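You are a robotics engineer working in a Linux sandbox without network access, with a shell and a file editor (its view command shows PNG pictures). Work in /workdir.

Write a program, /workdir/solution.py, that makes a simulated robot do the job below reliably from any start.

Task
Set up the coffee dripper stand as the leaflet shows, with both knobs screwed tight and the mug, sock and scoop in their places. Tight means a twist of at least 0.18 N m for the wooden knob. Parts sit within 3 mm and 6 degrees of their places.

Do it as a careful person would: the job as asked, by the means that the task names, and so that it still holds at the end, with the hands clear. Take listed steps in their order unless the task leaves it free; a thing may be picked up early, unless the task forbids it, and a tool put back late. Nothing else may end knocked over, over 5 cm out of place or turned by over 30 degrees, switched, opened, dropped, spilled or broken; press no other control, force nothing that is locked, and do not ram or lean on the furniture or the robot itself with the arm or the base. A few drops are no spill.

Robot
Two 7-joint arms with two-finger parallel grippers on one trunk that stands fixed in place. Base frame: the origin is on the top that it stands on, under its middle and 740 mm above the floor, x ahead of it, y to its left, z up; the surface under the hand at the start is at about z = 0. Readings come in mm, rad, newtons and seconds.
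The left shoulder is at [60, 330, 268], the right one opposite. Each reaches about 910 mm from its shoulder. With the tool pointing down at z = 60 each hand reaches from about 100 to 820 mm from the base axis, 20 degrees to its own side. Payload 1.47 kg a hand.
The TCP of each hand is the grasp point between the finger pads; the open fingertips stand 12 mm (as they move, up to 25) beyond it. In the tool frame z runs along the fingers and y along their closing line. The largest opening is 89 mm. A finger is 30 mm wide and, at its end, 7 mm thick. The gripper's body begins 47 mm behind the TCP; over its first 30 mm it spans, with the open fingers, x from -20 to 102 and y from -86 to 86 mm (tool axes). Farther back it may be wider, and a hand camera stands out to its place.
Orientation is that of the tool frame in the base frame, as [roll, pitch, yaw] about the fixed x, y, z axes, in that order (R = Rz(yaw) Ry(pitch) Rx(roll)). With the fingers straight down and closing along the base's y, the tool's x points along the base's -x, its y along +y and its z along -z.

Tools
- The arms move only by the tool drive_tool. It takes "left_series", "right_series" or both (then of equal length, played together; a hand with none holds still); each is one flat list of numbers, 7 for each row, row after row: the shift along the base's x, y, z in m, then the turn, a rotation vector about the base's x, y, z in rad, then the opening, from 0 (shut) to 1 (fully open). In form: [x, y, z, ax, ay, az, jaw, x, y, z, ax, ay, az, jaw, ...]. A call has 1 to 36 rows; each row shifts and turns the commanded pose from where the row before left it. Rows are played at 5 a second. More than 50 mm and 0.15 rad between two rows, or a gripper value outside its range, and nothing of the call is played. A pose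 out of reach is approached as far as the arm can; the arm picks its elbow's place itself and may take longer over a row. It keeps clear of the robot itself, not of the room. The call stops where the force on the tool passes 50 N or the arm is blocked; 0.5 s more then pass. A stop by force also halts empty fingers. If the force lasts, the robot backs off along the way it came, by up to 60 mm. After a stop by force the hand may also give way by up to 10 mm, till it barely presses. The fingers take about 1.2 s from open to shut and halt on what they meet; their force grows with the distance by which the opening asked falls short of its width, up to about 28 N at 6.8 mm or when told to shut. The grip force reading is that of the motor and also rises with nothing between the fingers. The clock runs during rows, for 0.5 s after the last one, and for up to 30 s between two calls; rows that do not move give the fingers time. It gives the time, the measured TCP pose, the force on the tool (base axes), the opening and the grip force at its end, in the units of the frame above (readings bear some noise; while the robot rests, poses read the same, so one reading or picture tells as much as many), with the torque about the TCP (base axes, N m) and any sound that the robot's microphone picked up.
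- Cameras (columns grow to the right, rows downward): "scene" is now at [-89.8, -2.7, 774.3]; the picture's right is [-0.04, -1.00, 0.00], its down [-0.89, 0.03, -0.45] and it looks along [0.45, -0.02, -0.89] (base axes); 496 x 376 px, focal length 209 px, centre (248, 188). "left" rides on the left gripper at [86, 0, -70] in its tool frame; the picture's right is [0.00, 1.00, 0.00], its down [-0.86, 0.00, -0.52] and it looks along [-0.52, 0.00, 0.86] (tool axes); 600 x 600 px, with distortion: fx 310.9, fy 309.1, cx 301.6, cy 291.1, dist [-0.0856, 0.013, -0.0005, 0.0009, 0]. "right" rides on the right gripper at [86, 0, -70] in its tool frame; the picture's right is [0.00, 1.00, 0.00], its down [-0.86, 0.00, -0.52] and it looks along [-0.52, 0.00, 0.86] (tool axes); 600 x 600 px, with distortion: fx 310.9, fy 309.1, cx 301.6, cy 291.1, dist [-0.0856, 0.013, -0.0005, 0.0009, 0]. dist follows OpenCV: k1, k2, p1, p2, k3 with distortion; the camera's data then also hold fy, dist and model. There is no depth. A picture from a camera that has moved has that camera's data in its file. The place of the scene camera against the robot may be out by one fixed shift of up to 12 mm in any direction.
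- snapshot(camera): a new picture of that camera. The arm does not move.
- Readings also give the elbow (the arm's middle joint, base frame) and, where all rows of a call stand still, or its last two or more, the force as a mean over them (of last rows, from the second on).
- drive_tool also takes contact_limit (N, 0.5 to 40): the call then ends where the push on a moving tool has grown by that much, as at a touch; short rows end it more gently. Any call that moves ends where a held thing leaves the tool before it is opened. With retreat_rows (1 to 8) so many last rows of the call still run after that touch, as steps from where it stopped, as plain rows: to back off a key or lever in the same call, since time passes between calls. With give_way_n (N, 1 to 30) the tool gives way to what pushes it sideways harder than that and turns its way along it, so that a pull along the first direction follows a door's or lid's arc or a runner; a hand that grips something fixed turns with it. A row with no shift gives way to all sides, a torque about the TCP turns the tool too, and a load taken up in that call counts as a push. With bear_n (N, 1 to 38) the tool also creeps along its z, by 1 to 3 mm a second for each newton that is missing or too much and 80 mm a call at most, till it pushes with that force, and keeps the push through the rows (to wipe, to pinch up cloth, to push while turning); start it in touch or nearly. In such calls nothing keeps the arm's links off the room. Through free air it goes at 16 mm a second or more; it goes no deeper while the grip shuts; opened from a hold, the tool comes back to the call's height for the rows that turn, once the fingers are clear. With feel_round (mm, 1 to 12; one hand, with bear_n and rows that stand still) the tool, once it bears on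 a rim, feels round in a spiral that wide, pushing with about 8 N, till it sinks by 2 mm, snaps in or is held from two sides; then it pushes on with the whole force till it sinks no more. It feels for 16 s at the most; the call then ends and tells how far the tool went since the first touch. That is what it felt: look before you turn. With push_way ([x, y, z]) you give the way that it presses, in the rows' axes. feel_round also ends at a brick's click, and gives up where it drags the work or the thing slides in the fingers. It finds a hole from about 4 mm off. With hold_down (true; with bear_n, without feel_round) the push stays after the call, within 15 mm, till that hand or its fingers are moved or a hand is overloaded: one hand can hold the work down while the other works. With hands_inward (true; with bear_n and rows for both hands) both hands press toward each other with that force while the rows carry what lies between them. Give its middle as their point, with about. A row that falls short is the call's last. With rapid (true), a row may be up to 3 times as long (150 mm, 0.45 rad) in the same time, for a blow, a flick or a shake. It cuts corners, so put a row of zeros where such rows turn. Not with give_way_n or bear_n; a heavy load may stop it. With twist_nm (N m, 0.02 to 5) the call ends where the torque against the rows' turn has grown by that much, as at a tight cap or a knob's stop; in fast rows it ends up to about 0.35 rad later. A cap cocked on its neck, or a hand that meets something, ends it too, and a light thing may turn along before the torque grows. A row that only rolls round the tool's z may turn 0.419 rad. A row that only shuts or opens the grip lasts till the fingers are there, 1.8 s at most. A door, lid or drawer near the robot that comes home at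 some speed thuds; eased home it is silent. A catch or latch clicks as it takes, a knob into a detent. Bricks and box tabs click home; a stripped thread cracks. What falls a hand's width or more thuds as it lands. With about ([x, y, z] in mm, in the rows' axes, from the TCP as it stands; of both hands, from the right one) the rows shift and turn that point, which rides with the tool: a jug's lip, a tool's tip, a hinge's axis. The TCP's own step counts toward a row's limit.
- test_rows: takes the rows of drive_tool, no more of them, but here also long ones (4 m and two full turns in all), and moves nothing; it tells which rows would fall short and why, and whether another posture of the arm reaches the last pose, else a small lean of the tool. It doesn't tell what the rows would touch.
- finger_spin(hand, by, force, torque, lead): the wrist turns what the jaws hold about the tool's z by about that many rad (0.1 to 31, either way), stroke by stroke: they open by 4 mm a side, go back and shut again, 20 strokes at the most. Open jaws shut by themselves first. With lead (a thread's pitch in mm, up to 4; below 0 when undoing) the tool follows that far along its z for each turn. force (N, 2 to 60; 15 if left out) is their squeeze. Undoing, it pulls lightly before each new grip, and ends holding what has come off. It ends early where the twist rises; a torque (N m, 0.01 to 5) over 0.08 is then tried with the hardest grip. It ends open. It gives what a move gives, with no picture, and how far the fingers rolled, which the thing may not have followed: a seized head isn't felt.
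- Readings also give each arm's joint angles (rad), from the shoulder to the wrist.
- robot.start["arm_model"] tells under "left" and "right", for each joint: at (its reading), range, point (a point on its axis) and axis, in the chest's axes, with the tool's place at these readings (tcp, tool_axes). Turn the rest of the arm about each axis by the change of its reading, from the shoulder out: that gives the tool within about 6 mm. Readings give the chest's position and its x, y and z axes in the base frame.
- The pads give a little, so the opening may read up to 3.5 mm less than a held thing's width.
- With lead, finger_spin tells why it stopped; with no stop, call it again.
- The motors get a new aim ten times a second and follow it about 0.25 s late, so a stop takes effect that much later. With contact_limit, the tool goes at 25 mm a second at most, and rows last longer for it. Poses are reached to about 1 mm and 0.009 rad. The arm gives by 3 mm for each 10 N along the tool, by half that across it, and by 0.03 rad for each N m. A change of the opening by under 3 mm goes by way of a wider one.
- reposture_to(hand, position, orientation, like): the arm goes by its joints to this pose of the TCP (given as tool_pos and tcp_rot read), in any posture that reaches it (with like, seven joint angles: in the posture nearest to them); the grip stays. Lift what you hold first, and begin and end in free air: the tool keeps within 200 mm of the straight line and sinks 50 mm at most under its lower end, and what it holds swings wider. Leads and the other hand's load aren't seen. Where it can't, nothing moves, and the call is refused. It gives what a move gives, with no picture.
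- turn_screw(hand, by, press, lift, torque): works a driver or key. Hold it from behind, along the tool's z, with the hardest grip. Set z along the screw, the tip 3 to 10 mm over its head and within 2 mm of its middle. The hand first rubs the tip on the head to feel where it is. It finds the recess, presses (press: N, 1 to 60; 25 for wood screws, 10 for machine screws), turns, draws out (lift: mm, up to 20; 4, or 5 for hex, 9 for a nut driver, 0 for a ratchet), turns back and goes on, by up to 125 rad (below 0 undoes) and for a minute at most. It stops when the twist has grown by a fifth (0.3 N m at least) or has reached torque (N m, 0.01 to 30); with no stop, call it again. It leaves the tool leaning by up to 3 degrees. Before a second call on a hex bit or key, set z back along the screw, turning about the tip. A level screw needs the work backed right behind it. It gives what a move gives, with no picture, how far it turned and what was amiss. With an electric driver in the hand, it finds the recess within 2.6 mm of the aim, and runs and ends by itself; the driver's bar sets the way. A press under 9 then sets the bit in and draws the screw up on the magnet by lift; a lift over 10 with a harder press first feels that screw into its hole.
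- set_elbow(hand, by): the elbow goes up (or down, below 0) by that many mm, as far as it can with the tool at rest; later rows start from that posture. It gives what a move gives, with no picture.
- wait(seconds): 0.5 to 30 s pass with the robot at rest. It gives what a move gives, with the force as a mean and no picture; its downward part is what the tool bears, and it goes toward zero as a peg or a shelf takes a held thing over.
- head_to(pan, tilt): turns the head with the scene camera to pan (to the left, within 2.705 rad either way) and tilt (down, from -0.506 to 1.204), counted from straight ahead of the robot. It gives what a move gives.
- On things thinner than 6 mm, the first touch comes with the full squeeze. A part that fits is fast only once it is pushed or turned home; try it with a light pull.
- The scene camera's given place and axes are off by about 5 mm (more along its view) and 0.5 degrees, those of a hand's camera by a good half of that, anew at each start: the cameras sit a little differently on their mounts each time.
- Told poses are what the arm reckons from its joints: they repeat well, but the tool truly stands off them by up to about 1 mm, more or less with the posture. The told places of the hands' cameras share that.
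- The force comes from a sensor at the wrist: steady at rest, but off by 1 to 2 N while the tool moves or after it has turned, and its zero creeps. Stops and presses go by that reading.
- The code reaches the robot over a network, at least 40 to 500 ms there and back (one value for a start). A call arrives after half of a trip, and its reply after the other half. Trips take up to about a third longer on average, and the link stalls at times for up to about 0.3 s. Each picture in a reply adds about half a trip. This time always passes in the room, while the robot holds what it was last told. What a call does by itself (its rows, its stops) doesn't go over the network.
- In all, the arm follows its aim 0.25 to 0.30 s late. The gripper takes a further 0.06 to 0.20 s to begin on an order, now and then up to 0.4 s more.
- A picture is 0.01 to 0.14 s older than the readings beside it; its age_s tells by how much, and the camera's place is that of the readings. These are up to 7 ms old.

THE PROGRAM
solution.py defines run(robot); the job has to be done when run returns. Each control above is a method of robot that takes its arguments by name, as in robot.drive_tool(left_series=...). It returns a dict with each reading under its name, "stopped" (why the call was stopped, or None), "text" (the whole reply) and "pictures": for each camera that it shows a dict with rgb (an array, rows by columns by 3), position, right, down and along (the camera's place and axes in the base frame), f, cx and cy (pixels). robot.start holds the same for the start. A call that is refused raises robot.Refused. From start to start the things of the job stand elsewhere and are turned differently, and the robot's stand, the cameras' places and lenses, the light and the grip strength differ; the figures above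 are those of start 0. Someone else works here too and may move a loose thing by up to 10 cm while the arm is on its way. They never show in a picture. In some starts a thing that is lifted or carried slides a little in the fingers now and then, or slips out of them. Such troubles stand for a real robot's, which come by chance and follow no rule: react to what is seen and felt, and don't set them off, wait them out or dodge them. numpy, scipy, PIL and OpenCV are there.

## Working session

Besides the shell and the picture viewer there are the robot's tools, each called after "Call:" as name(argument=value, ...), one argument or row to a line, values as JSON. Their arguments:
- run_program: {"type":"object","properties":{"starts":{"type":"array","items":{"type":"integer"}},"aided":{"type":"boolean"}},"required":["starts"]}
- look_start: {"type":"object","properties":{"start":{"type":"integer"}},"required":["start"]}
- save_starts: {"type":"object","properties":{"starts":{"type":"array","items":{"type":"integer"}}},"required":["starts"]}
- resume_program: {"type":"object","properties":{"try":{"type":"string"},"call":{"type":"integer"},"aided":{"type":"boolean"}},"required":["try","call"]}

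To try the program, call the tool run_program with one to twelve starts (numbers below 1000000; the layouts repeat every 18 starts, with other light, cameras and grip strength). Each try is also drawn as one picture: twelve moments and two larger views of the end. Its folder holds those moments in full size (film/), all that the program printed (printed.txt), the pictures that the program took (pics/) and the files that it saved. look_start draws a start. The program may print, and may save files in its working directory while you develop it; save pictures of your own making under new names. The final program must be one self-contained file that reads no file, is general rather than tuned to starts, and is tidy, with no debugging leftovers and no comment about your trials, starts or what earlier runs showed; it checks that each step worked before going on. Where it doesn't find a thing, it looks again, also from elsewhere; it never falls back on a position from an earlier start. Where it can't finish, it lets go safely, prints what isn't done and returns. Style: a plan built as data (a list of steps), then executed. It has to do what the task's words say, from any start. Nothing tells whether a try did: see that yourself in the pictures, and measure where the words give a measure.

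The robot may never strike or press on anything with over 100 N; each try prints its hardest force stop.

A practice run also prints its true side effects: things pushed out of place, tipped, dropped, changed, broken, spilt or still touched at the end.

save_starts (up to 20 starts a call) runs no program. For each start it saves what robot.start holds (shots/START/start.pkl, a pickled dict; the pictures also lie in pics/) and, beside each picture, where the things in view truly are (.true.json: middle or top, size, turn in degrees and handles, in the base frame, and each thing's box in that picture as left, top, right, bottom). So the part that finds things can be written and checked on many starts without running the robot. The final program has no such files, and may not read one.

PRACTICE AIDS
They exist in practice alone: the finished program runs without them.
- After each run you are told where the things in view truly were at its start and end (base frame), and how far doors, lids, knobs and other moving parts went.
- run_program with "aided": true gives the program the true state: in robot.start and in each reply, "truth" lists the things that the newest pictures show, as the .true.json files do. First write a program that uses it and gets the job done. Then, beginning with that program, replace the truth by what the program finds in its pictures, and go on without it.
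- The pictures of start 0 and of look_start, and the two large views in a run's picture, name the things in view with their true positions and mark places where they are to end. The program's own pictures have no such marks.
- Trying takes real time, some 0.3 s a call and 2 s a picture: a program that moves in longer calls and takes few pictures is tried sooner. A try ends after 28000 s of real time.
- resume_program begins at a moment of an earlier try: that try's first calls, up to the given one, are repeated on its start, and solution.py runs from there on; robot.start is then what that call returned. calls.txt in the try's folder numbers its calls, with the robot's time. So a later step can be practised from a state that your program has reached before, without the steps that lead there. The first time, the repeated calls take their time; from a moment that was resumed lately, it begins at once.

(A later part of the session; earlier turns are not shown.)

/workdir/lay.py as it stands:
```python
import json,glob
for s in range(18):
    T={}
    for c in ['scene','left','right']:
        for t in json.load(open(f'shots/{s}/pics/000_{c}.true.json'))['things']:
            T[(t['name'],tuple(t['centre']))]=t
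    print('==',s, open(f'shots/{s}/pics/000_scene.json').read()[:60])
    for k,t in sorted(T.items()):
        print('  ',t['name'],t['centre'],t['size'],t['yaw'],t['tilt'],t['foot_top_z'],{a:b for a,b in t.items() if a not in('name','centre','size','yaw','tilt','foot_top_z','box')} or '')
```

View /workdir/pics/m0.png

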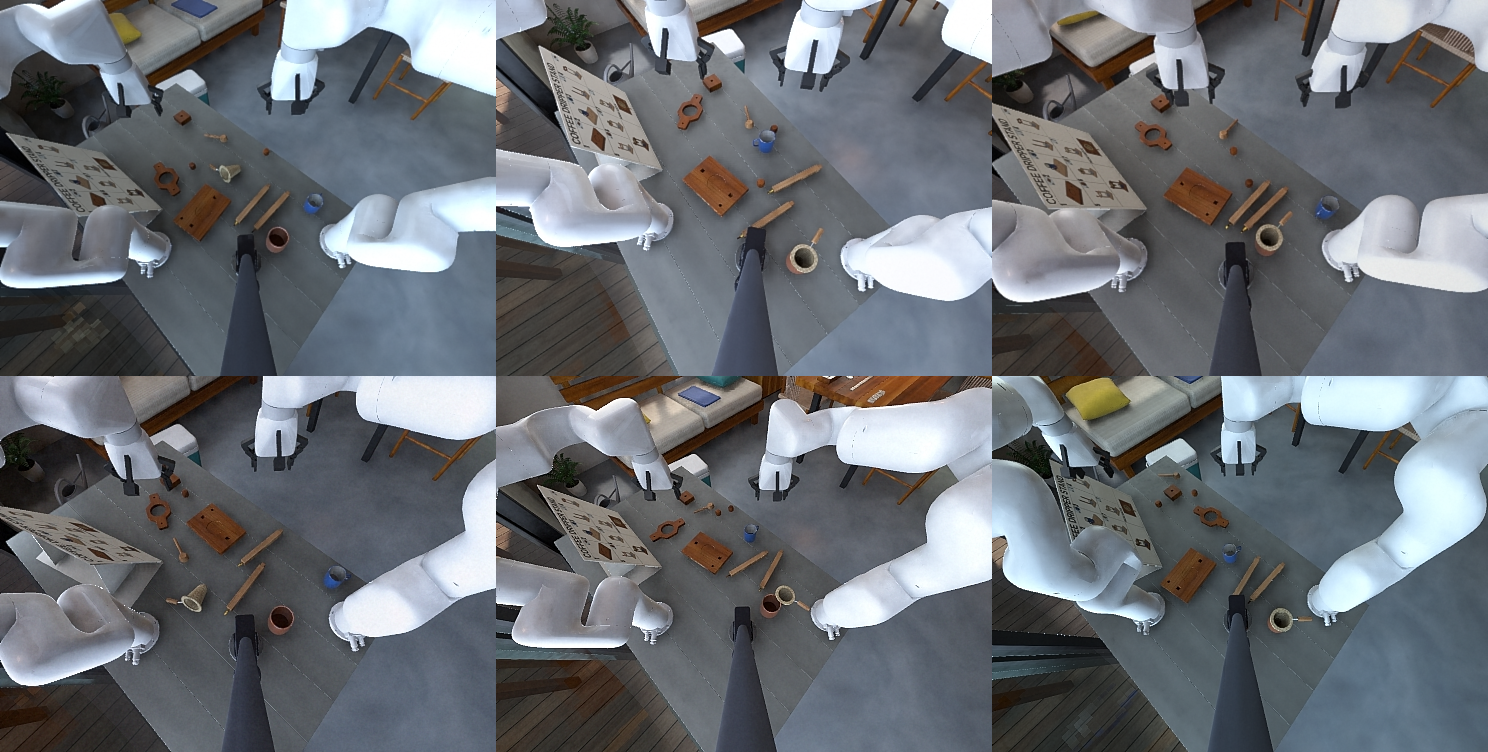

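View /workdir/pics/m1.png

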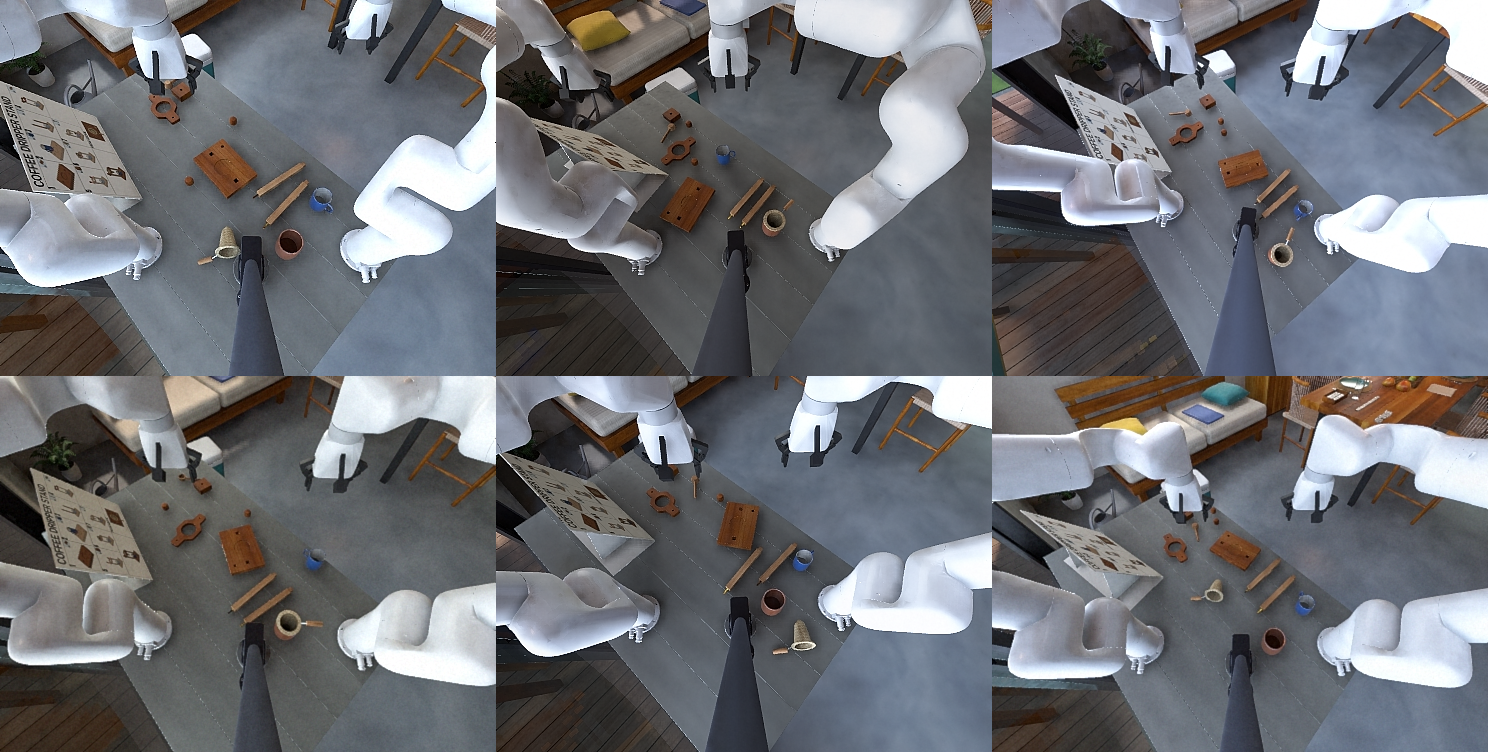

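View /workdir/pics/m2.png

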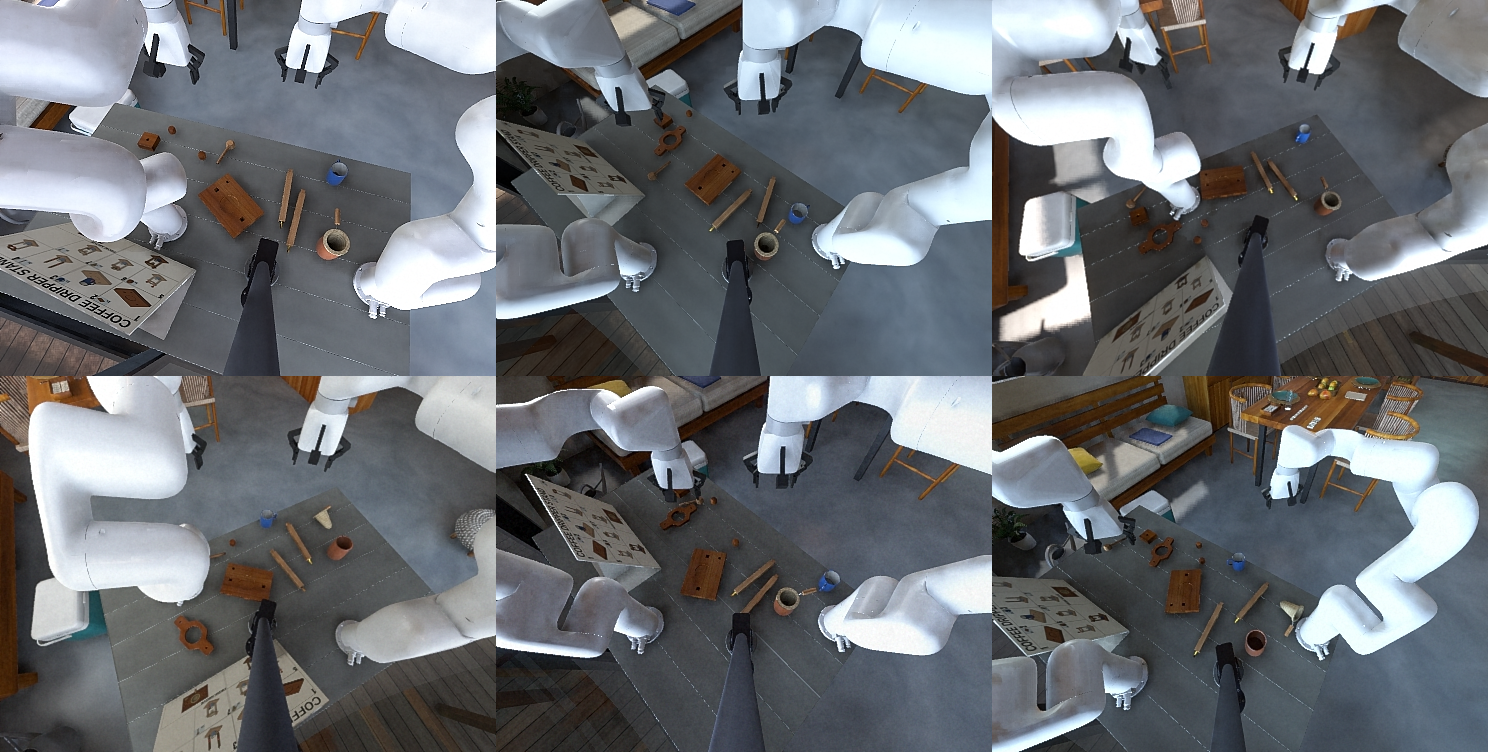

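```bash
cd /workdir; cat > solution.py <<'E'
import numpy as np, time, pickle
from scipy.spatial.transform import Rotation as Rot
from PIL import Image
CAMR=np.array([[0,1,0],[-0.855,0,-0.519],[-0.519,0,0.855]]).T
CAMP=np.array([86,0,-70.])
class A:
    def __init__(s,robot):
        s.r=robot; s.last=robot.start
    def pose(s,h):
        return np.array(s.last[h+'_tool_pos']),Rot.from_euler('xyz',s.last[h+'_tcp_rot'])
    def move(s,h,p,R,jaw=1.):
        p0,R0=s.pose(h)
        d=np.array(p)-p0; w=(R*R0.inv()).as_rotvec()
        n=int(max(np.ceil(np.linalg.norm(d)/40),np.ceil(np.linalg.norm(w)/.13),1))
        rows=list(np.r_[d/1000/n,w/n,jaw])*n
        t=time.time()
        s.last=s.r.drive_tool(**{h+'_series':[float(x) for x in rows]})
        print(time.time()-t,list(s.last.keys()),list(s.last['pictures'].keys()))
        print(s.last['text'])
    def look(s,h,eye,at,down):
        z=np.array(at,float)-eye; z/=np.linalg.norm(z)
        x=np.cross(down,z); x/=np.linalg.norm(x); y=np.cross(z,x)
        R=Rot.from_matrix(np.c_[x,y,z]@np.linalg.inv(CAMR))
        s.move(h,np.array(eye)-R.apply(CAMP),R)
        r=s.r.snapshot(camera=h)
        print(r['text'])
def run(robot):
    a=A(robot)
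    print([x for x in dir(robot) if x[0]!='_'])
    c=np.array([282,536,133.]); n=np.array([np.sin(np.radians(47)),-np.cos(np.radians(47)),0]); u=np.array([-n[1],n[0],0])
    z=np.array([0,0,1.])
    r=robot.drive_tool(left_series=[0,0,.04,0,0,0,1]*2)
    a.last=r
    a.look('left',c+n*260+z*170,c,-n*0+z*1.0-n*0.0 if False else -z)
    a.look('left',c+n*170+z*120+u*90,c+u*90,-z)
    a.look('left',c+n*170+z*120-u*90,c-u*90,-z)
E
python3 - <<'E'
import numpy as np
from scipy.spatial.transform import Rotation as Rot
CAMR=np.array([[0,1,0],[-0.855,0,-0.519],[-0.519,0,0.855]]).T
CAMP=np.array([86,0,-70.])
c=np.array([282,536,133.]); n=np.array([np.sin(np.radians(47)),-np.cos(np.radians(47)),0]);z=np.array([0,0,1.])
for down in (-z,z):
  eye=c+n*260+z*170
  zz=c-eye; zz/=np.linalg.norm(zz); x=np.cross(down,zz); x/=np.linalg.norm(x); y=np.cross(zz,x)
  R=Rot.from_matrix(np.c_[x,y,zz]@np.linalg.inv(CAMR)); print(R.as_matrix().round(2), eye-R.apply(CAMP))
E
```

```text
[[-0.02  0.68 -0.73]
 [ 0.02  0.73  0.68]
 [ 1.    0.   -0.03]] [423.09325944 404.42840702 214.7029676 ]
[[ 0.66 -0.68 -0.32]
 [-0.62 -0.73  0.29]
 [-0.43 -0.   -0.9 ]] [393.32168096 432.19085309 276.96149215]
```

```bash
cd /workdir; python3 - <<'E'
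s=open('solution.py').read()
s=s.replace("a.look('left',c+n*260+z*170,c,-n*0+z*1.0-n*0.0 if False else -z)","a.look('left',c+n*280+z*200,c,z)").replace("c+u*90,-z","c+u*90,z").replace("c-u*90,-z","c-u*90,z").replace("n*170+z*120","n*210+z*150")
open('solution.py','w').write(s)
E
```

```text
(no output)
```

Call:
run_program(
  starts=[0],
  aided=true,
)

```text
start 0: the program ran to its end; ended at 9 s after 7 calls; force stops 0; side effects: none; picture: runs/002_start0/film.png
truly, at the start (base frame, mm): dripper base middle [194.0, 159.0, 11.0], turned 143.0 degrees; dripper post middle [214.0, -31.0, 10.0], turned 48.0 degrees; dripper post middle [182.0, -102.0, 10.0], turned 45.0 degrees; dripper top middle [347.0, 319.0, 7.0], turned -146.0 degrees; enamel mug middle [204.0, -267.0, 33.0], turned -47.0 degrees; cotton coffee sock middle [380.0, 66.0, 15.0], turned 176.0 degrees; coffee scoop middle [558.0, 120.0, 9.0], turned -17.0 degrees; wooden knob middle [460.0, -106.0, 13.0], turned -75.0 degrees; wooden knob middle [401.0, 215.0, 13.0], turned -40.0 degrees; leaflet middle [282.0, 536.0, 133.0], turned 47.0 degrees; scoop block middle [679.0, 283.0, 13.0], turned 45.0 degrees; clay beaker middle [64.0, -106.0, 46.0], turned 45.0 degrees
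truly, at the end (base frame, mm): dripper base middle [194.0, 159.0, 11.0], turned 143.0 degrees; dripper post middle [214.0, -31.0, 10.0], turned 48.0 degrees; dripper post middle [182.0, -102.0, 10.0], turned 45.0 degrees; dripper top middle [347.0, 319.0, 7.0], turned -146.0 degrees; enamel mug middle [204.0, -267.0, 33.0], turned -47.0 degrees; cotton coffee sock middle [380.0, 66.0, 15.0], turned 176.0 degrees; coffee scoop middle [558.0, 120.0, 9.0], turned -17.0 degrees; wooden knob middle [460.0, -106.0, 13.0], turned -75.0 degrees; wooden knob middle [401.0, 215.0, 13.0], turned -40.0 degrees; leaflet middle [282.0, 536.0, 133.0], turned 47.0 degrees; clay beaker middle [64.0, -106.0, 46.0], turned 45.0 degrees
 pan, tilt: [-0.037, 1.1]
taken
0.8471825122833252 ['stopped', 'text', 'clock', 'left_tool_pos', 'left_tcp_rot', 'left_force', 'left_torque', 'left_opening', 'left_gripper_force', 'left_joint angles', 'left_elbow', 'right_tool_pos', 'right_tcp_rot', 'right_force', 'right_torque', 'right_opening', 'right_gripper_force', 'right_joint angles', 'right_elbow', "left joints allow a turn about the tool's z of", 'chest position', 'chest axes', 'head pan, tilt', 'truth', 'pictures'] []
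clock: 7.0
left_tool_pos: [419.0, 532.2, 252.4]
left_tcp_rot: [-3.138, 0.405, -0.75]
left_force: [-2.2, -1.6, -2.2]
left_torque: [0.32, -0.2, -0.15]
left_opening: 88.8
left_gripper_force: 0.0
left_joint angles: [0.826, -0.152, -1.084, 2.046, -0.478, 1.422, -0.857]
left_elbow: [80.0, 375.9, 560.8]
right_tool_pos: [369.4, -130.7, 340.7]
right_tcp_rot: [3.142, 0.0, 3.142]
right_force: [0.2, 0.0, 0.0]
right_torque: [0.0, 0.02, 0.0]
right_opening: 88.8
right_gripper_force: 0.0
right_joint angles: [1.023, -0.405, -0.36, 2.086, -0.14, 1.438, -2.433]
right_elbow: [38.9, -399.1, 557.0]
left joints allow a turn about the tool's z of: [2.618, -3.84]
chest position: [0.0, -0.0, 267.8]
chest axes: [[1.0, 0.0, 0.0], [0.0, 1.0, 0.0], [0.0, 0.0, 1.0]]
head pan, tilt: [-0.037, 1.1]
taken
0.985170841217041 ['stopped', 'text', 'clock', 'left_tool_pos', 'left_tcp_rot', 'left_force', 'left_torque', 'left_opening', 'left_gripper_force', 'left_joint angles', 'left_elbow', 'right_tool_pos', 'right_tcp_rot', 'right_force', 'right_torque', 'right_opening', 'right_gripper_force', 'right_joint angles', 'right_elbow', "left joints allow a turn about the tool's z of", 'chest position', 'chest axes', 'head pan, tilt', 'truth', 'pictures'] []
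clock: 8.7
left_tool_pos: [295.4, 399.6, 252.6]
left_tcp_rot: [-3.136, 0.4, -0.752]
left_force: [-2.2, -2.2, -1.8]
left_torque: [0.37, -0.23, -0.18]
left_opening: 88.8
left_gripper_force: 0.2
left_joint angles: [0.717, -0.705, -0.565, 2.456, -0.52, 1.695, -0.384]
left_elbow: [-38.8, 453.9, 520.1]
right_tool_pos: [369.4, -130.7, 340.7]
right_tcp_rot: [3.142, 0.0, 3.142]
right_force: [-0.1, 0.1, -0.3]
right_torque: [-0.02, -0.01, 0.0]
right_opening: 88.8
right_gripper_force: 0.1
right_joint angles: [1.023, -0.405, -0.36, 2.086, -0.14, 1.438, -2.433]
right_elbow: [38.9, -399.1, 557.0]
left joints allow a turn about the tool's z of: [3.84, -5.236]
chest position: [0.0, -0.0, 267.8]
chest axes: [[1.0, 0.0, 0.0], [0.0, 1.0, 0.0], [0.0, 0.0, 1.0]]
head pan, tilt: [-0.037, 1.1]
taken
```

```bash
cd /workdir; ls -R runs/002_start0; cat runs/002_start0/calls.txt; head -60 runs/002_start0/printed.txt; cat runs/002_start0/pics/*left*.json | head -c 3000
```

```text
runs/002_start0:
calls.txt
film
film.png
pics
printed.txt
solution.py

runs/002_start0/film:
00_0s.png
01_0s.png
02_0s.png
03_5s.png
04_5s.png
05_5s.png
06_5s.png
07_5s.png
08_5s.png
09_9s.png
10_9s.png
11_9s.png

runs/002_start0/pics:
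000_left.json
000_left.png
000_right.json
000_right.png
000_scene.json
000_scene.png
004_left.json
004_left.png
006_left.json
006_left.png
008_left.json
008_left.png
1 1.0 s drive_tool
2 5.4 s drive_tool
3 5.4 s snapshot
4 7.0 s drive_tool
5 7.0 s snapshot
6 8.7 s drive_tool
7 8.7 s snapshot
['Refused', 'start']
2.305844783782959 ['stopped', 'text', 'clock', 'left_tool_pos', 'left_tcp_rot', 'left_force', 'left_torque', 'left_opening', 'left_gripper_force', 'left_joint angles', 'left_elbow', 'right_tool_pos', 'right_tcp_rot', 'right_force', 'right_torque', 'right_opening', 'right_gripper_force', 'right_joint angles', 'right_elbow', "left joints allow a turn about the tool's z of", 'chest position', 'chest axes', 'head pan, tilt', 'truth', 'pictures'] []
clock: 5.4
left_tool_pos: [408.8, 418.3, 301.7]
left_tcp_rot: [3.137, 0.405, -0.75]
left_force: [-2.1, -2.0, -1.6]
left_torque: [0.33, -0.23, -0.17]
left_opening: 88.8
left_gripper_force: 0.1
left_joint angles: [0.871, -0.279, -0.81, 2.007, -0.436, 1.67, -0.606]
left_elbow: [59.1, 389.9, 560.1]
right_tool_pos: [369.4, -130.7, 340.7]
right_tcp_rot: [3.142, 0.0, 3.142]
right_force: [0.0, -0.1, 0.1]
right_torque: [0.02, 0.0, 0.0]
right_opening: 88.8
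right_gripper_force: 0.1
right_joint angles: [1.023, -0.405, -0.36, 2.086, -0.14, 1.438, -2.433]
right_elbow: [38.9, -399.1, 557.0]
left joints allow a turn about the tool's z of: [3.316, -3.665]
chest position: [0.0, -0.0, 267.8]
chest axes: [[1.0, 0.0, 0.0], [0.0, 1.0, 0.0], [0.0, 0.0, 1.0]]
head pan, tilt: [-0.037, 1.1]
taken
0.8471825122833252 ['stopped', 'text', 'clock', 'left_tool_pos', 'left_tcp_rot', 'left_force', 'left_torque', 'left_opening', 'left_gripper_force', 'left_joint angles', 'left_elbow', 'right_tool_pos', 'right_tcp_rot', 'right_force', 'right_torque', 'right_opening', 'right_gripper_force', 'right_joint angles', 'right_elbow', "left joints allow a turn about the tool's z of", 'chest position', 'chest axes', 'head pan, tilt', 'truth', 'pictures'] []
clock: 7.0
left_tool_pos: [419.0, 532.2, 252.4]
left_tcp_rot: [-3.138, 0.405, -0.75]
left_force: [-2.2, -1.6, -2.2]
left_torque: [0.32, -0.2, -0.15]
left_opening: 88.8
left_gripper_force: 0.0
left_joint angles: [0.826, -0.152, -1.084, 2.046, -0.478, 1.422, -0.857]
left_elbow: [80.0, 375.9, 560.8]
right_tool_pos: [369.4, -130.7, 340.7]
right_tcp_rot: [3.142, 0.0, 3.142]
right_force: [0.2, 0.0, 0.0]
right_torque: [0.0, 0.02, 0.0]
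right_opening: 88.8
right_gripper_force: 0.0
right_joint angles: [1.023, -0.405, -0.36, 2.086, -0.14, 1.438, -2.433]
right_elbow: [38.9, -399.1, 557.0]
left joints allow a turn about the tool's z of: [2.618, -3.84]
chest position: [0.0, -0.0, 267.8]
chest axes: [[1.0, 0.0, 0.0], [0.0, 1.0, 0.0], [0.0, 0.0, 1.0]]
head pan, tilt: [-0.037, 1.1]
taken
0.985170841217041 ['stopped', 'text', 'clock', 'left_tool_pos', 'left_tcp_rot', 'left_force', 'left_torque', 'left_opening', 'left_gripper_force', 'left_joint angles', 'left_elbow', 'right_tool_pos', 'right_tcp_rot', 'right_force', 'right_torque', 'right_opening', 'right_gripper_force', 'right_joint angles', 'right_elbow', "left joints allow a turn about the tool's z of", 'chest position', 'chest axes', 'head pan, tilt', 'truth', 'pictures'] []
clock: 8.7
left_tool_pos: [295.4, 399.6, 252.6]
left_tcp_rot: [-3.136, 0.4, -0.752]
left_force: [-2.2, -2.2, -1.8]
left_torque: [0.37, -0.23, -0.18]
left_opening: 88.8
left_gripper_force: 0.2
left_joint angles: [0.717, -0.705, -0.565, 2.456, -0.52, 1.695, -0.384]
left_elbow: [-38.8, 453.9, 520.1]
right_tool_pos: [369.4, -130.7, 340.7]
right_tcp_rot: [3.142, 0.0, 3.142]
right_force: [-0.1, 0.1, -0.3]
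{"position": [351.0, 306.5, 355.0], "right": [-0.0005, 1.0, 0.0007], "down": [0.8543, 0.0001, 0.5198], "along": [0.5198, 0.0008, -0.8543], "f": 310.9, "cx": 301.6, "cy": 291.1, "fy": 309.1, "dist": [-0.0856, 0.013, -0.0005, 0.0009, 0], "model": "radial", "age_s": 0.051}{"position": [487.5, 346.1, 332.7], "right": [-0.6812, -0.7321, 0.0038], "down": [-0.424, 0.3989, 0.8131], "along": [-0.5967, 0.5523, -0.5821], "f": 310.9, "cx": 301.6, "cy": 291.1, "fy": 309.1, "dist": [-0.0856, 0.013, -0.0005, 0.0009, 0], "model": "radial", "age_s": 0.039}{"position": [496.7, 459.0, 283.6], "right": [-0.6832, -0.7303, -0.0041], "down": [-0.4275, 0.3954, 0.8129], "along": [-0.5921, 0.5571, -0.5823], "f": 310.9, "cx": 301.6, "cy": 291.1, "fy": 309.1, "dist": [-0.0856, 0.013, -0.0005, 0.0009, 0], "model": "radial", "age_s": 0.033}{"position": [373.2, 326.4, 284.4], "right": [-0.6843, -0.7292, -0.0043], "down": [-0.4301, 0.3988, 0.81], "along": [-0.589, 0.556, -0.5864], "f": 310.9, "cx": 301.6, "cy": 291.1, "fy": 309.1, "dist": [-0.0856, 0.013, -0.0005, 0.0009, 0], "model": "radial", "age_s": 0.044}
```

```bash
cd /workdir; python3 -c "
from PIL import Image
im=Image.new('RGB',(1800,1200))
for i,n in enumerate(['004','006','008']):
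    a=Image.open(f'runs/002_start0/pics/{n}_left.png').rotate(180)
    a.resize((1500,1500),Image.LANCZOS).save(f'pics/leaf{i}.png')
"
```

```text
(no output)
```

View /workdir/pics/leaf0.png

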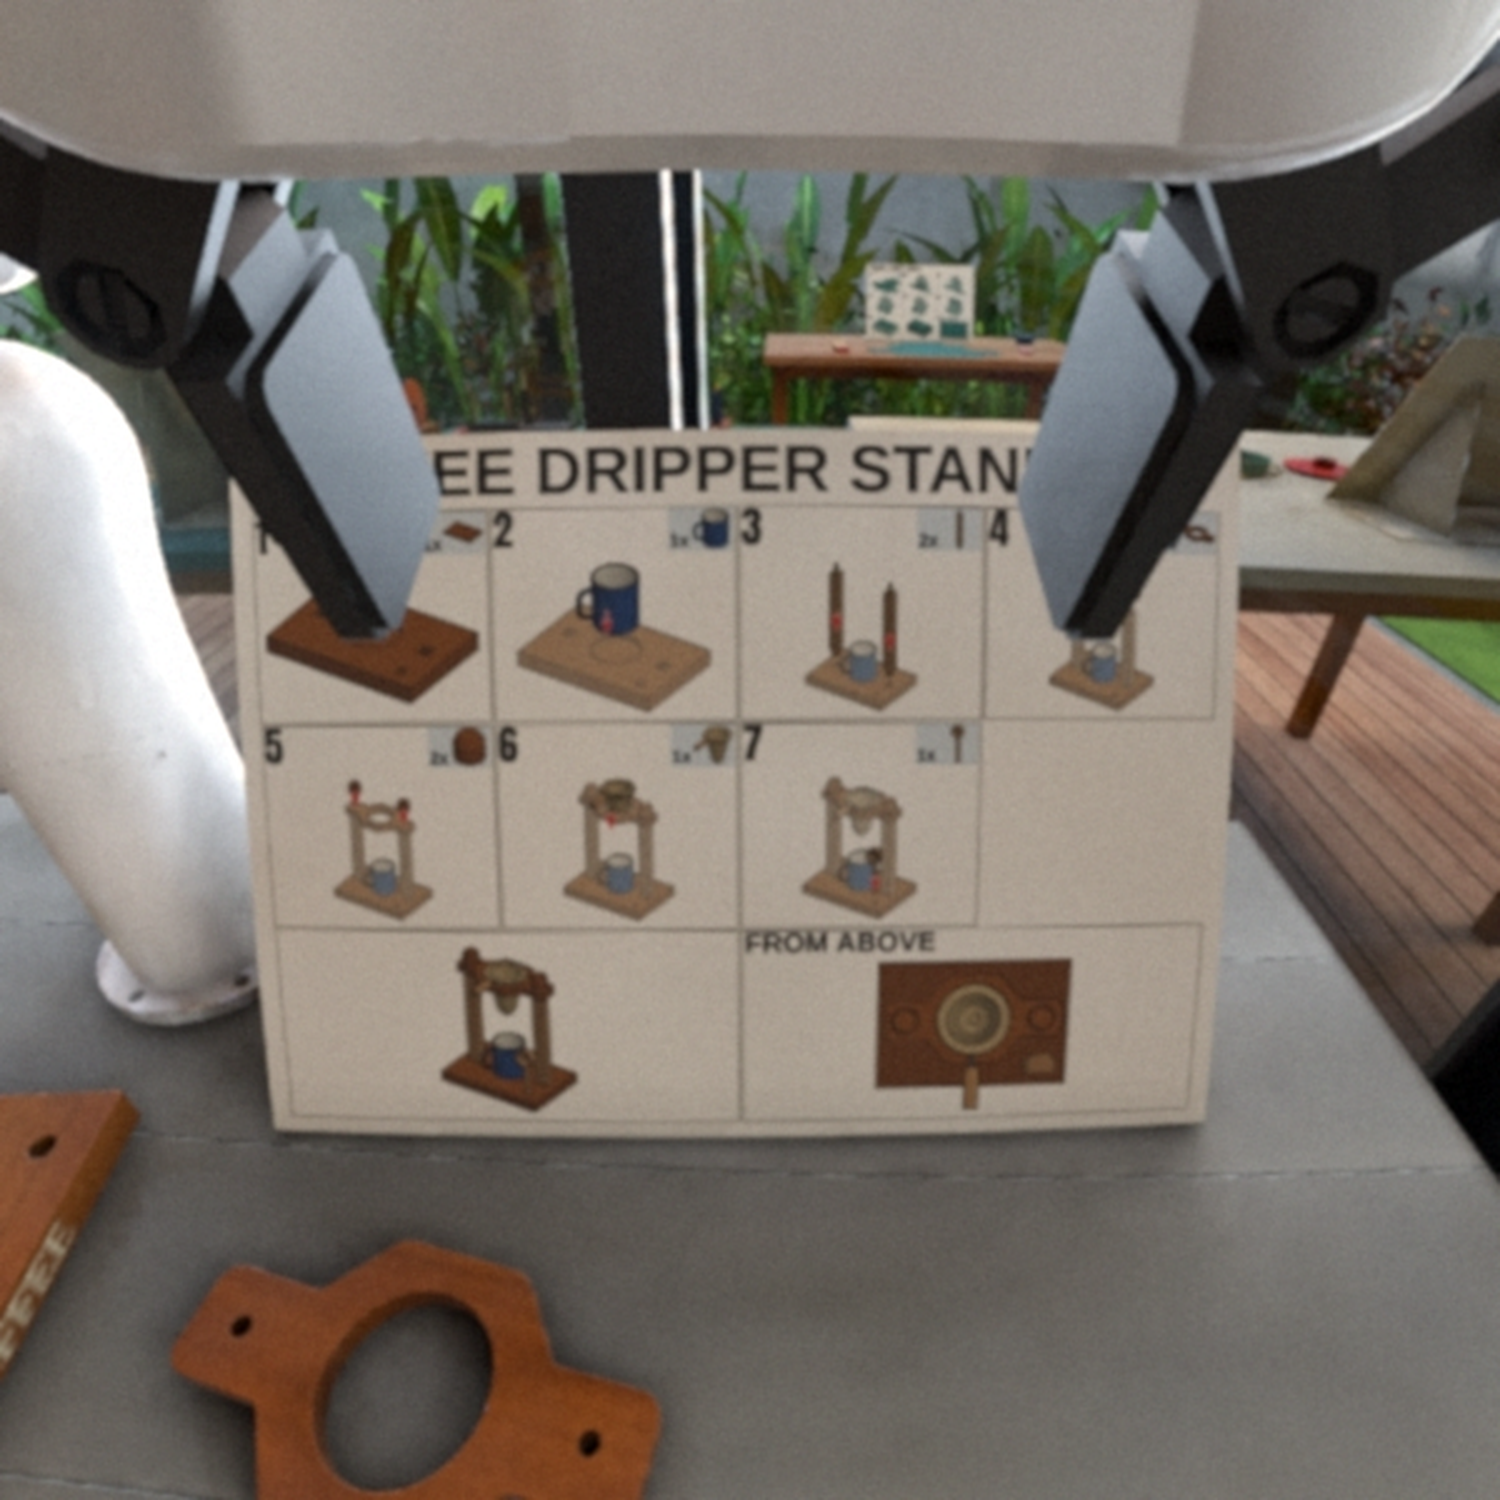

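View /workdir/pics/leaf1.png

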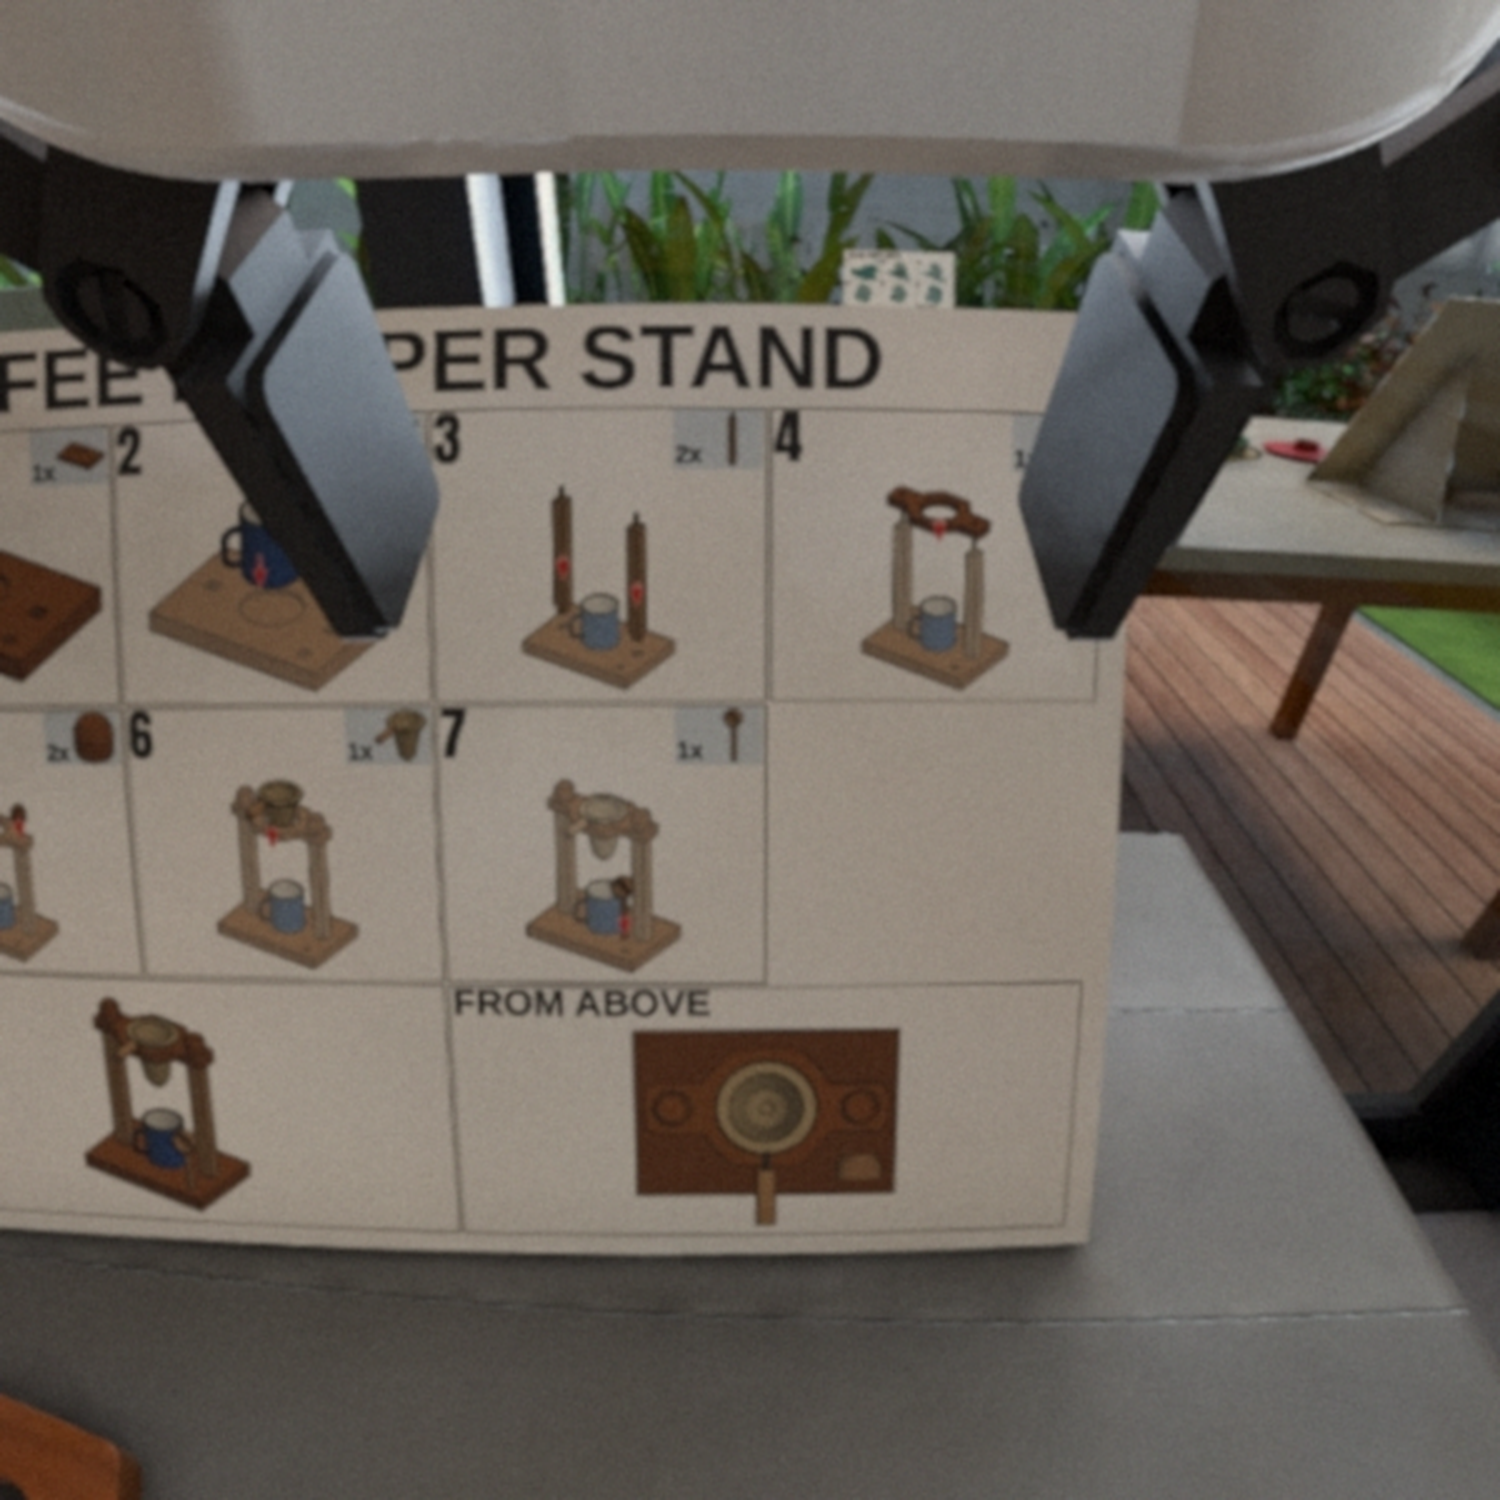

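View /workdir/pics/leaf2.png

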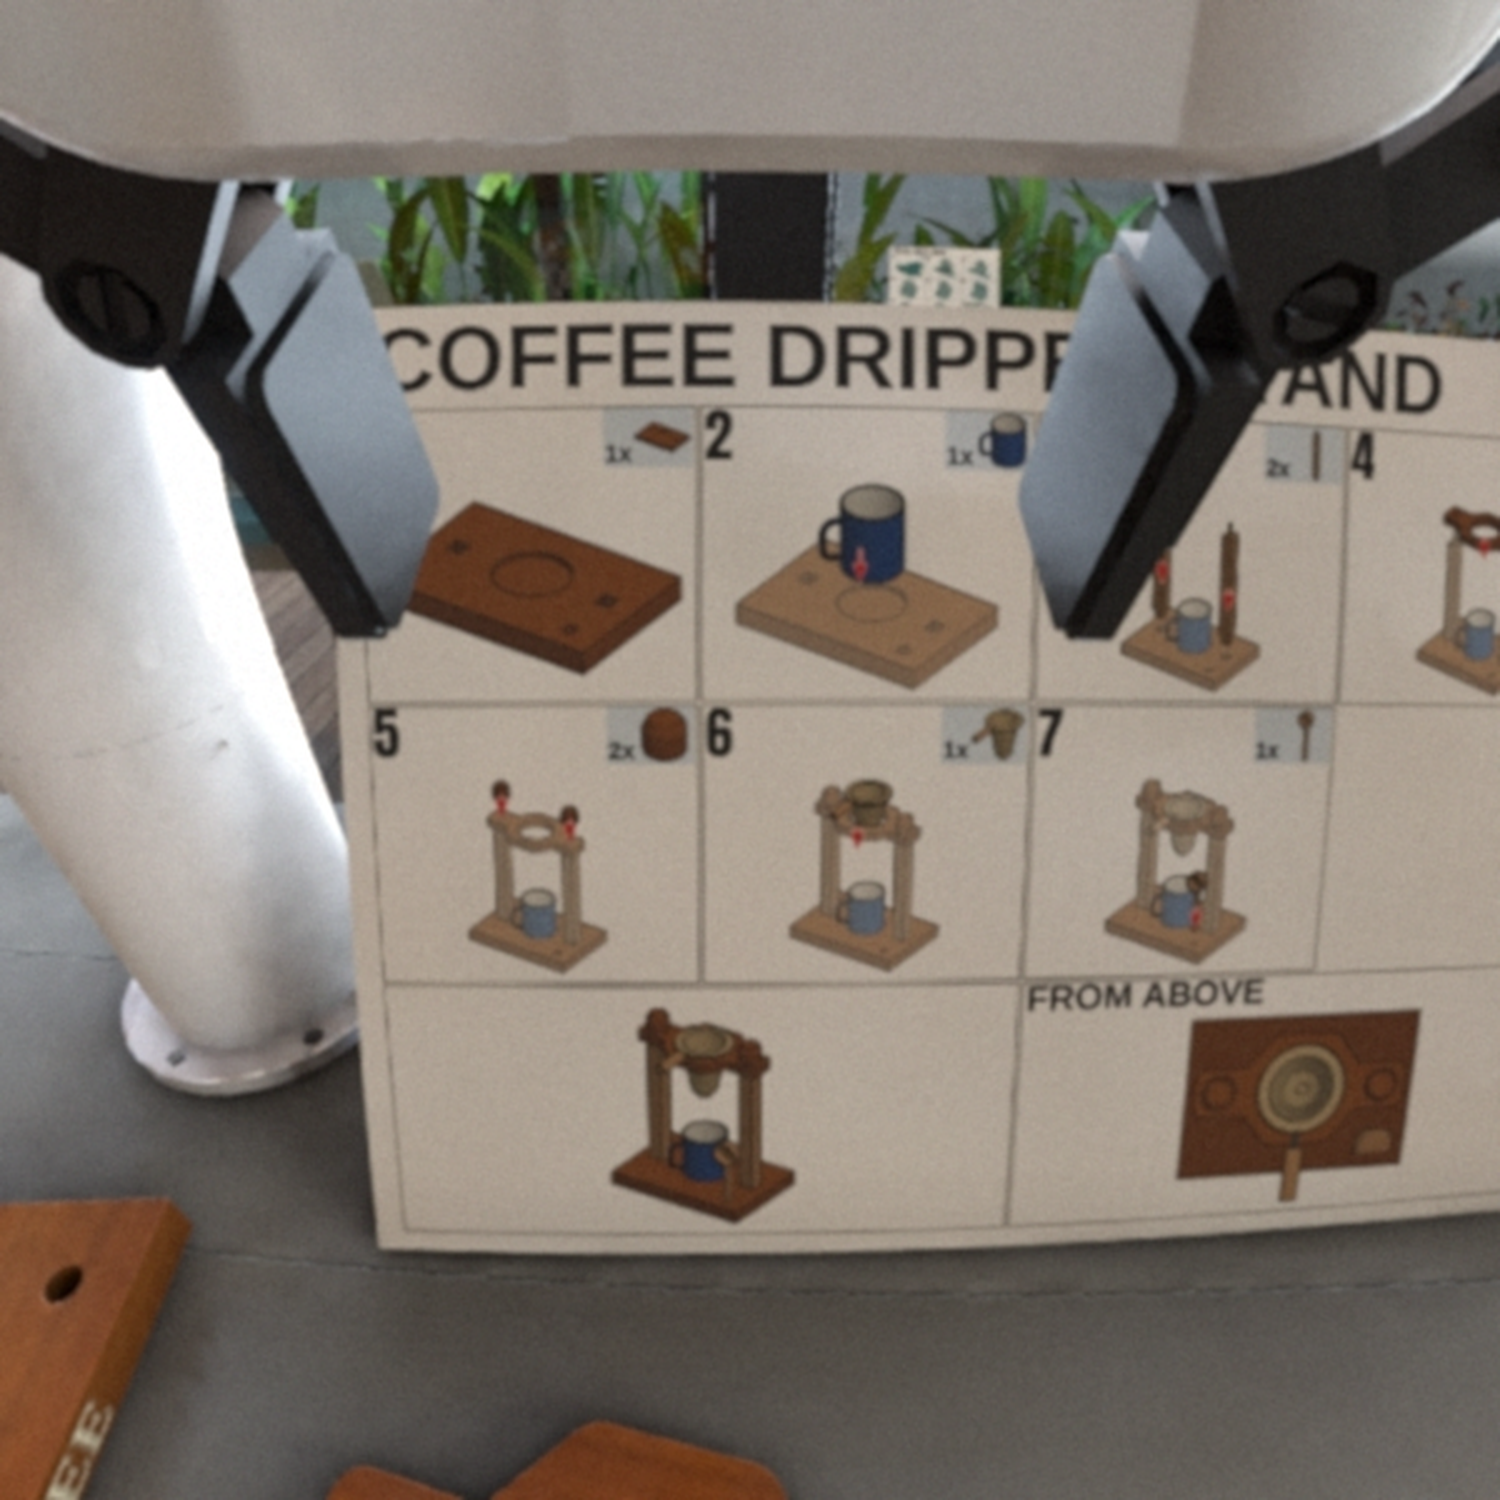

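View /workdir/runs/002_start0/film.png

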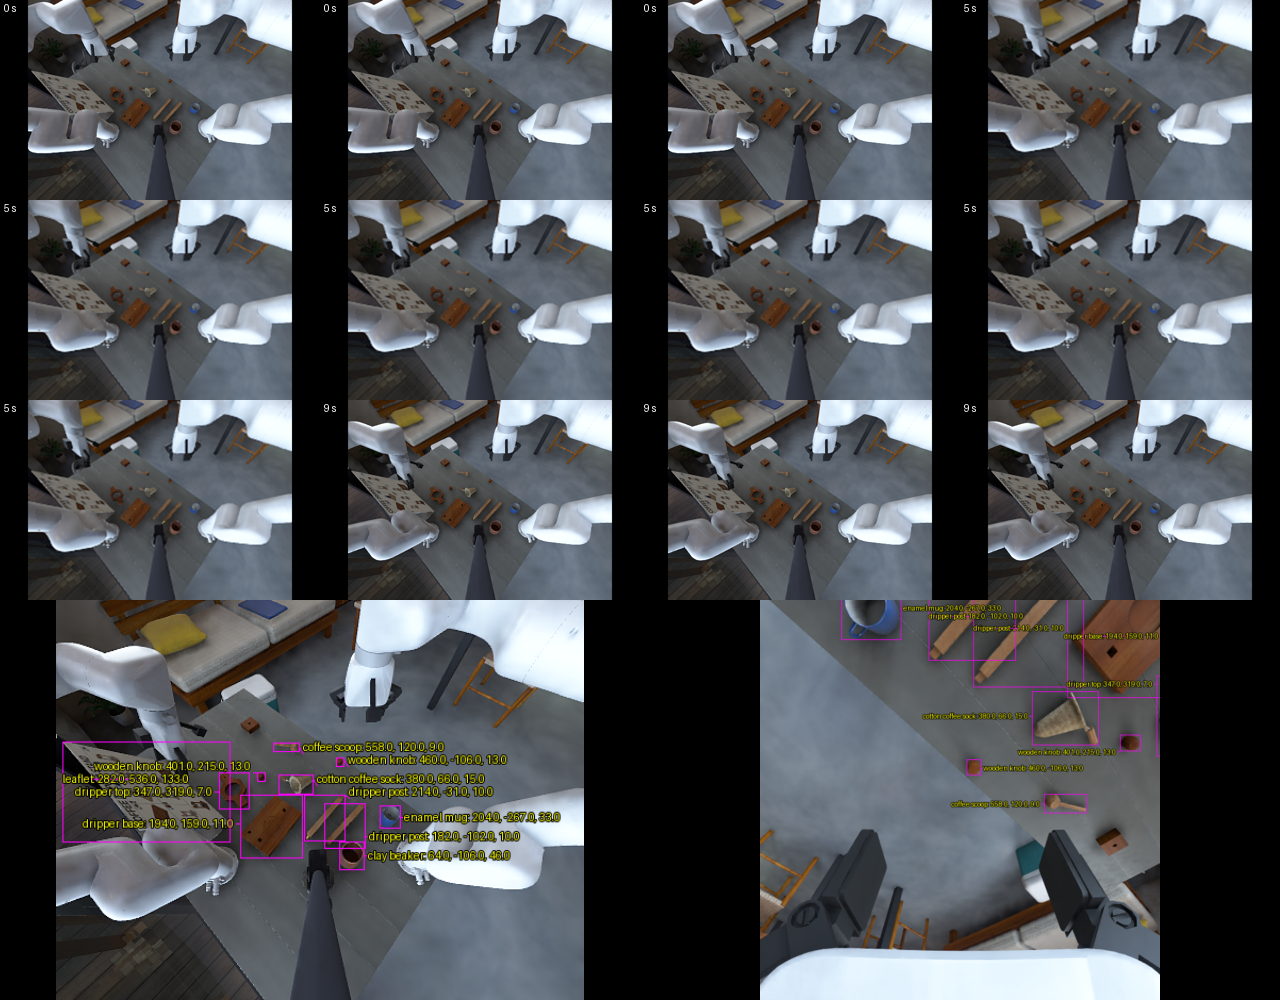

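```bash
cd /workdir; cat > solution.py <<'E'
import numpy as np, time, pickle, os, sys
from scipy.spatial.transform import Rotation as Rot
CAMR=np.array([[0,1,0],[-0.855,0,-0.519],[-0.519,0,0.855]]).T
CAMP=np.array([86,0,-70.])
def down(yaw,tilt=0):
    # tool x (camera side) points along yaw; tilt>0 swings the fingers toward the camera side
    return Rot.from_euler('z',yaw,degrees=True)*Rot.from_euler('x',180,degrees=True)*Rot.from_euler('y',tilt,degrees=True)
class A:
    def __init__(s,robot):
        s.r=robot; s.last=robot.start; s.log=[]
    def pose(s,h):
        return np.array(s.last[h+'_tool_pos']),Rot.from_euler('xyz',s.last[h+'_tcp_rot'])
    def move(s,h,p,R,jaw=1.):
        p0,R0=s.pose(h)
        d=np.array(p)-p0; w=(R*R0.inv()).as_rotvec()
        n=int(max(np.ceil(np.linalg.norm(d)/40),np.ceil(np.linalg.norm(w)/.13),1))
        rows=list(np.r_[d/1000/n,w/n,jaw])*n+[0,0,0,0,0,0,jaw]
        s.last=s.r.drive_tool(**{h+'_series':[float(x) for x in rows]})
        p1,R1=s.pose(h)
        print(h,np.round(p),(p1-p).round(1),np.degrees((R1*R.inv()).as_rotvec()).round(2),s.last['stopped'])
    def snap(s,h):
        t=time.time()
        r=s.r.snapshot(camera=h); s.log.append(r); print('snap',len(s.log)-1,time.time()-t)
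    def look(s,h,eye,at,down):
        z=np.array(at,float)-eye; z/=np.linalg.norm(z)
        x=np.cross(down,z); x/=np.linalg.norm(x); y=np.cross(z,x)
        R=Rot.from_matrix(np.c_[x,y,z]@np.linalg.inv(CAMR))
        s.move(h,np.array(eye)-R.apply(CAMP),R)
        s.snap(h)
    def see(s,h,at,yaw,tilt,dist,off=12):
        R=down(yaw,tilt)
        a=np.radians(31.3-off)
        ray=R.apply([-np.sin(a),0,np.cos(a)])
        s.move(h,np.array(at)-ray*dist-R.apply(CAMP),R)
        s.snap(h)
def run(robot):
    a=A(robot)
    print(os.getcwd(),os.path.exists('/workdir/lay.py'),os.cpu_count(),sys.version)
    print(robot.start['truth'])
    c=np.array([282,536,133.]); n=np.array([np.sin(np.radians(47)),-np.cos(np.radians(47)),0]); u=np.array([-n[1],n[0],0])
    z=np.array([0,0,1.])
    a.move('right',[300,-400,340],down(180))
    for yaw,tilt in [(180,19),(120,19),(60,19),(60,-10),(240,0)]:
        a.see('left',[194,159,22],yaw,tilt,190 if tilt else 170)
    for yaw,tilt in [(240,19),(180,19),(120,10)]:
        a.see('left',[347,319,14],yaw,tilt,150)
    a.see('left',[401,215,14],120,-10,135)
    a.see('left',[380,66,30],120,0,150)
    a.see('left',[380,66,30],180,19,160)
    a.see('left',[380,66,30],240,0,150)
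    a.see('left',[558,120,10],240,0,125)
    a.see('left',[558,120,10],180,19,125)
    a.see('left',[558,120,10],120,0,125)
    a.move('left',[437,306,330],down(180))
    a.move('left',[437,356,330],down(70))
    a.look('left',c+n*280+z*200,c,z)
    for k in (95,-95):
        t=c+n*70-z*85+u*k
        a.look('left',t+n*125+z*85,t,z)
    a.look('left',c+n*280+z*200,c,z)
    for yaw,tilt,at,d in [(180,19,[198,-66,20],200),(135,19,[270,-130,20],120),(135,19,[130,10,20],120),(135,-10,[130,10,20],140),(180,0,[204,-267,50],150),(120,19,[204,-267,50],150)]:
        a.see('right',at,yaw,tilt,d)
    pickle.dump(a.log,open('log.pkl','wb'))
E
```

```text
(no output)
```

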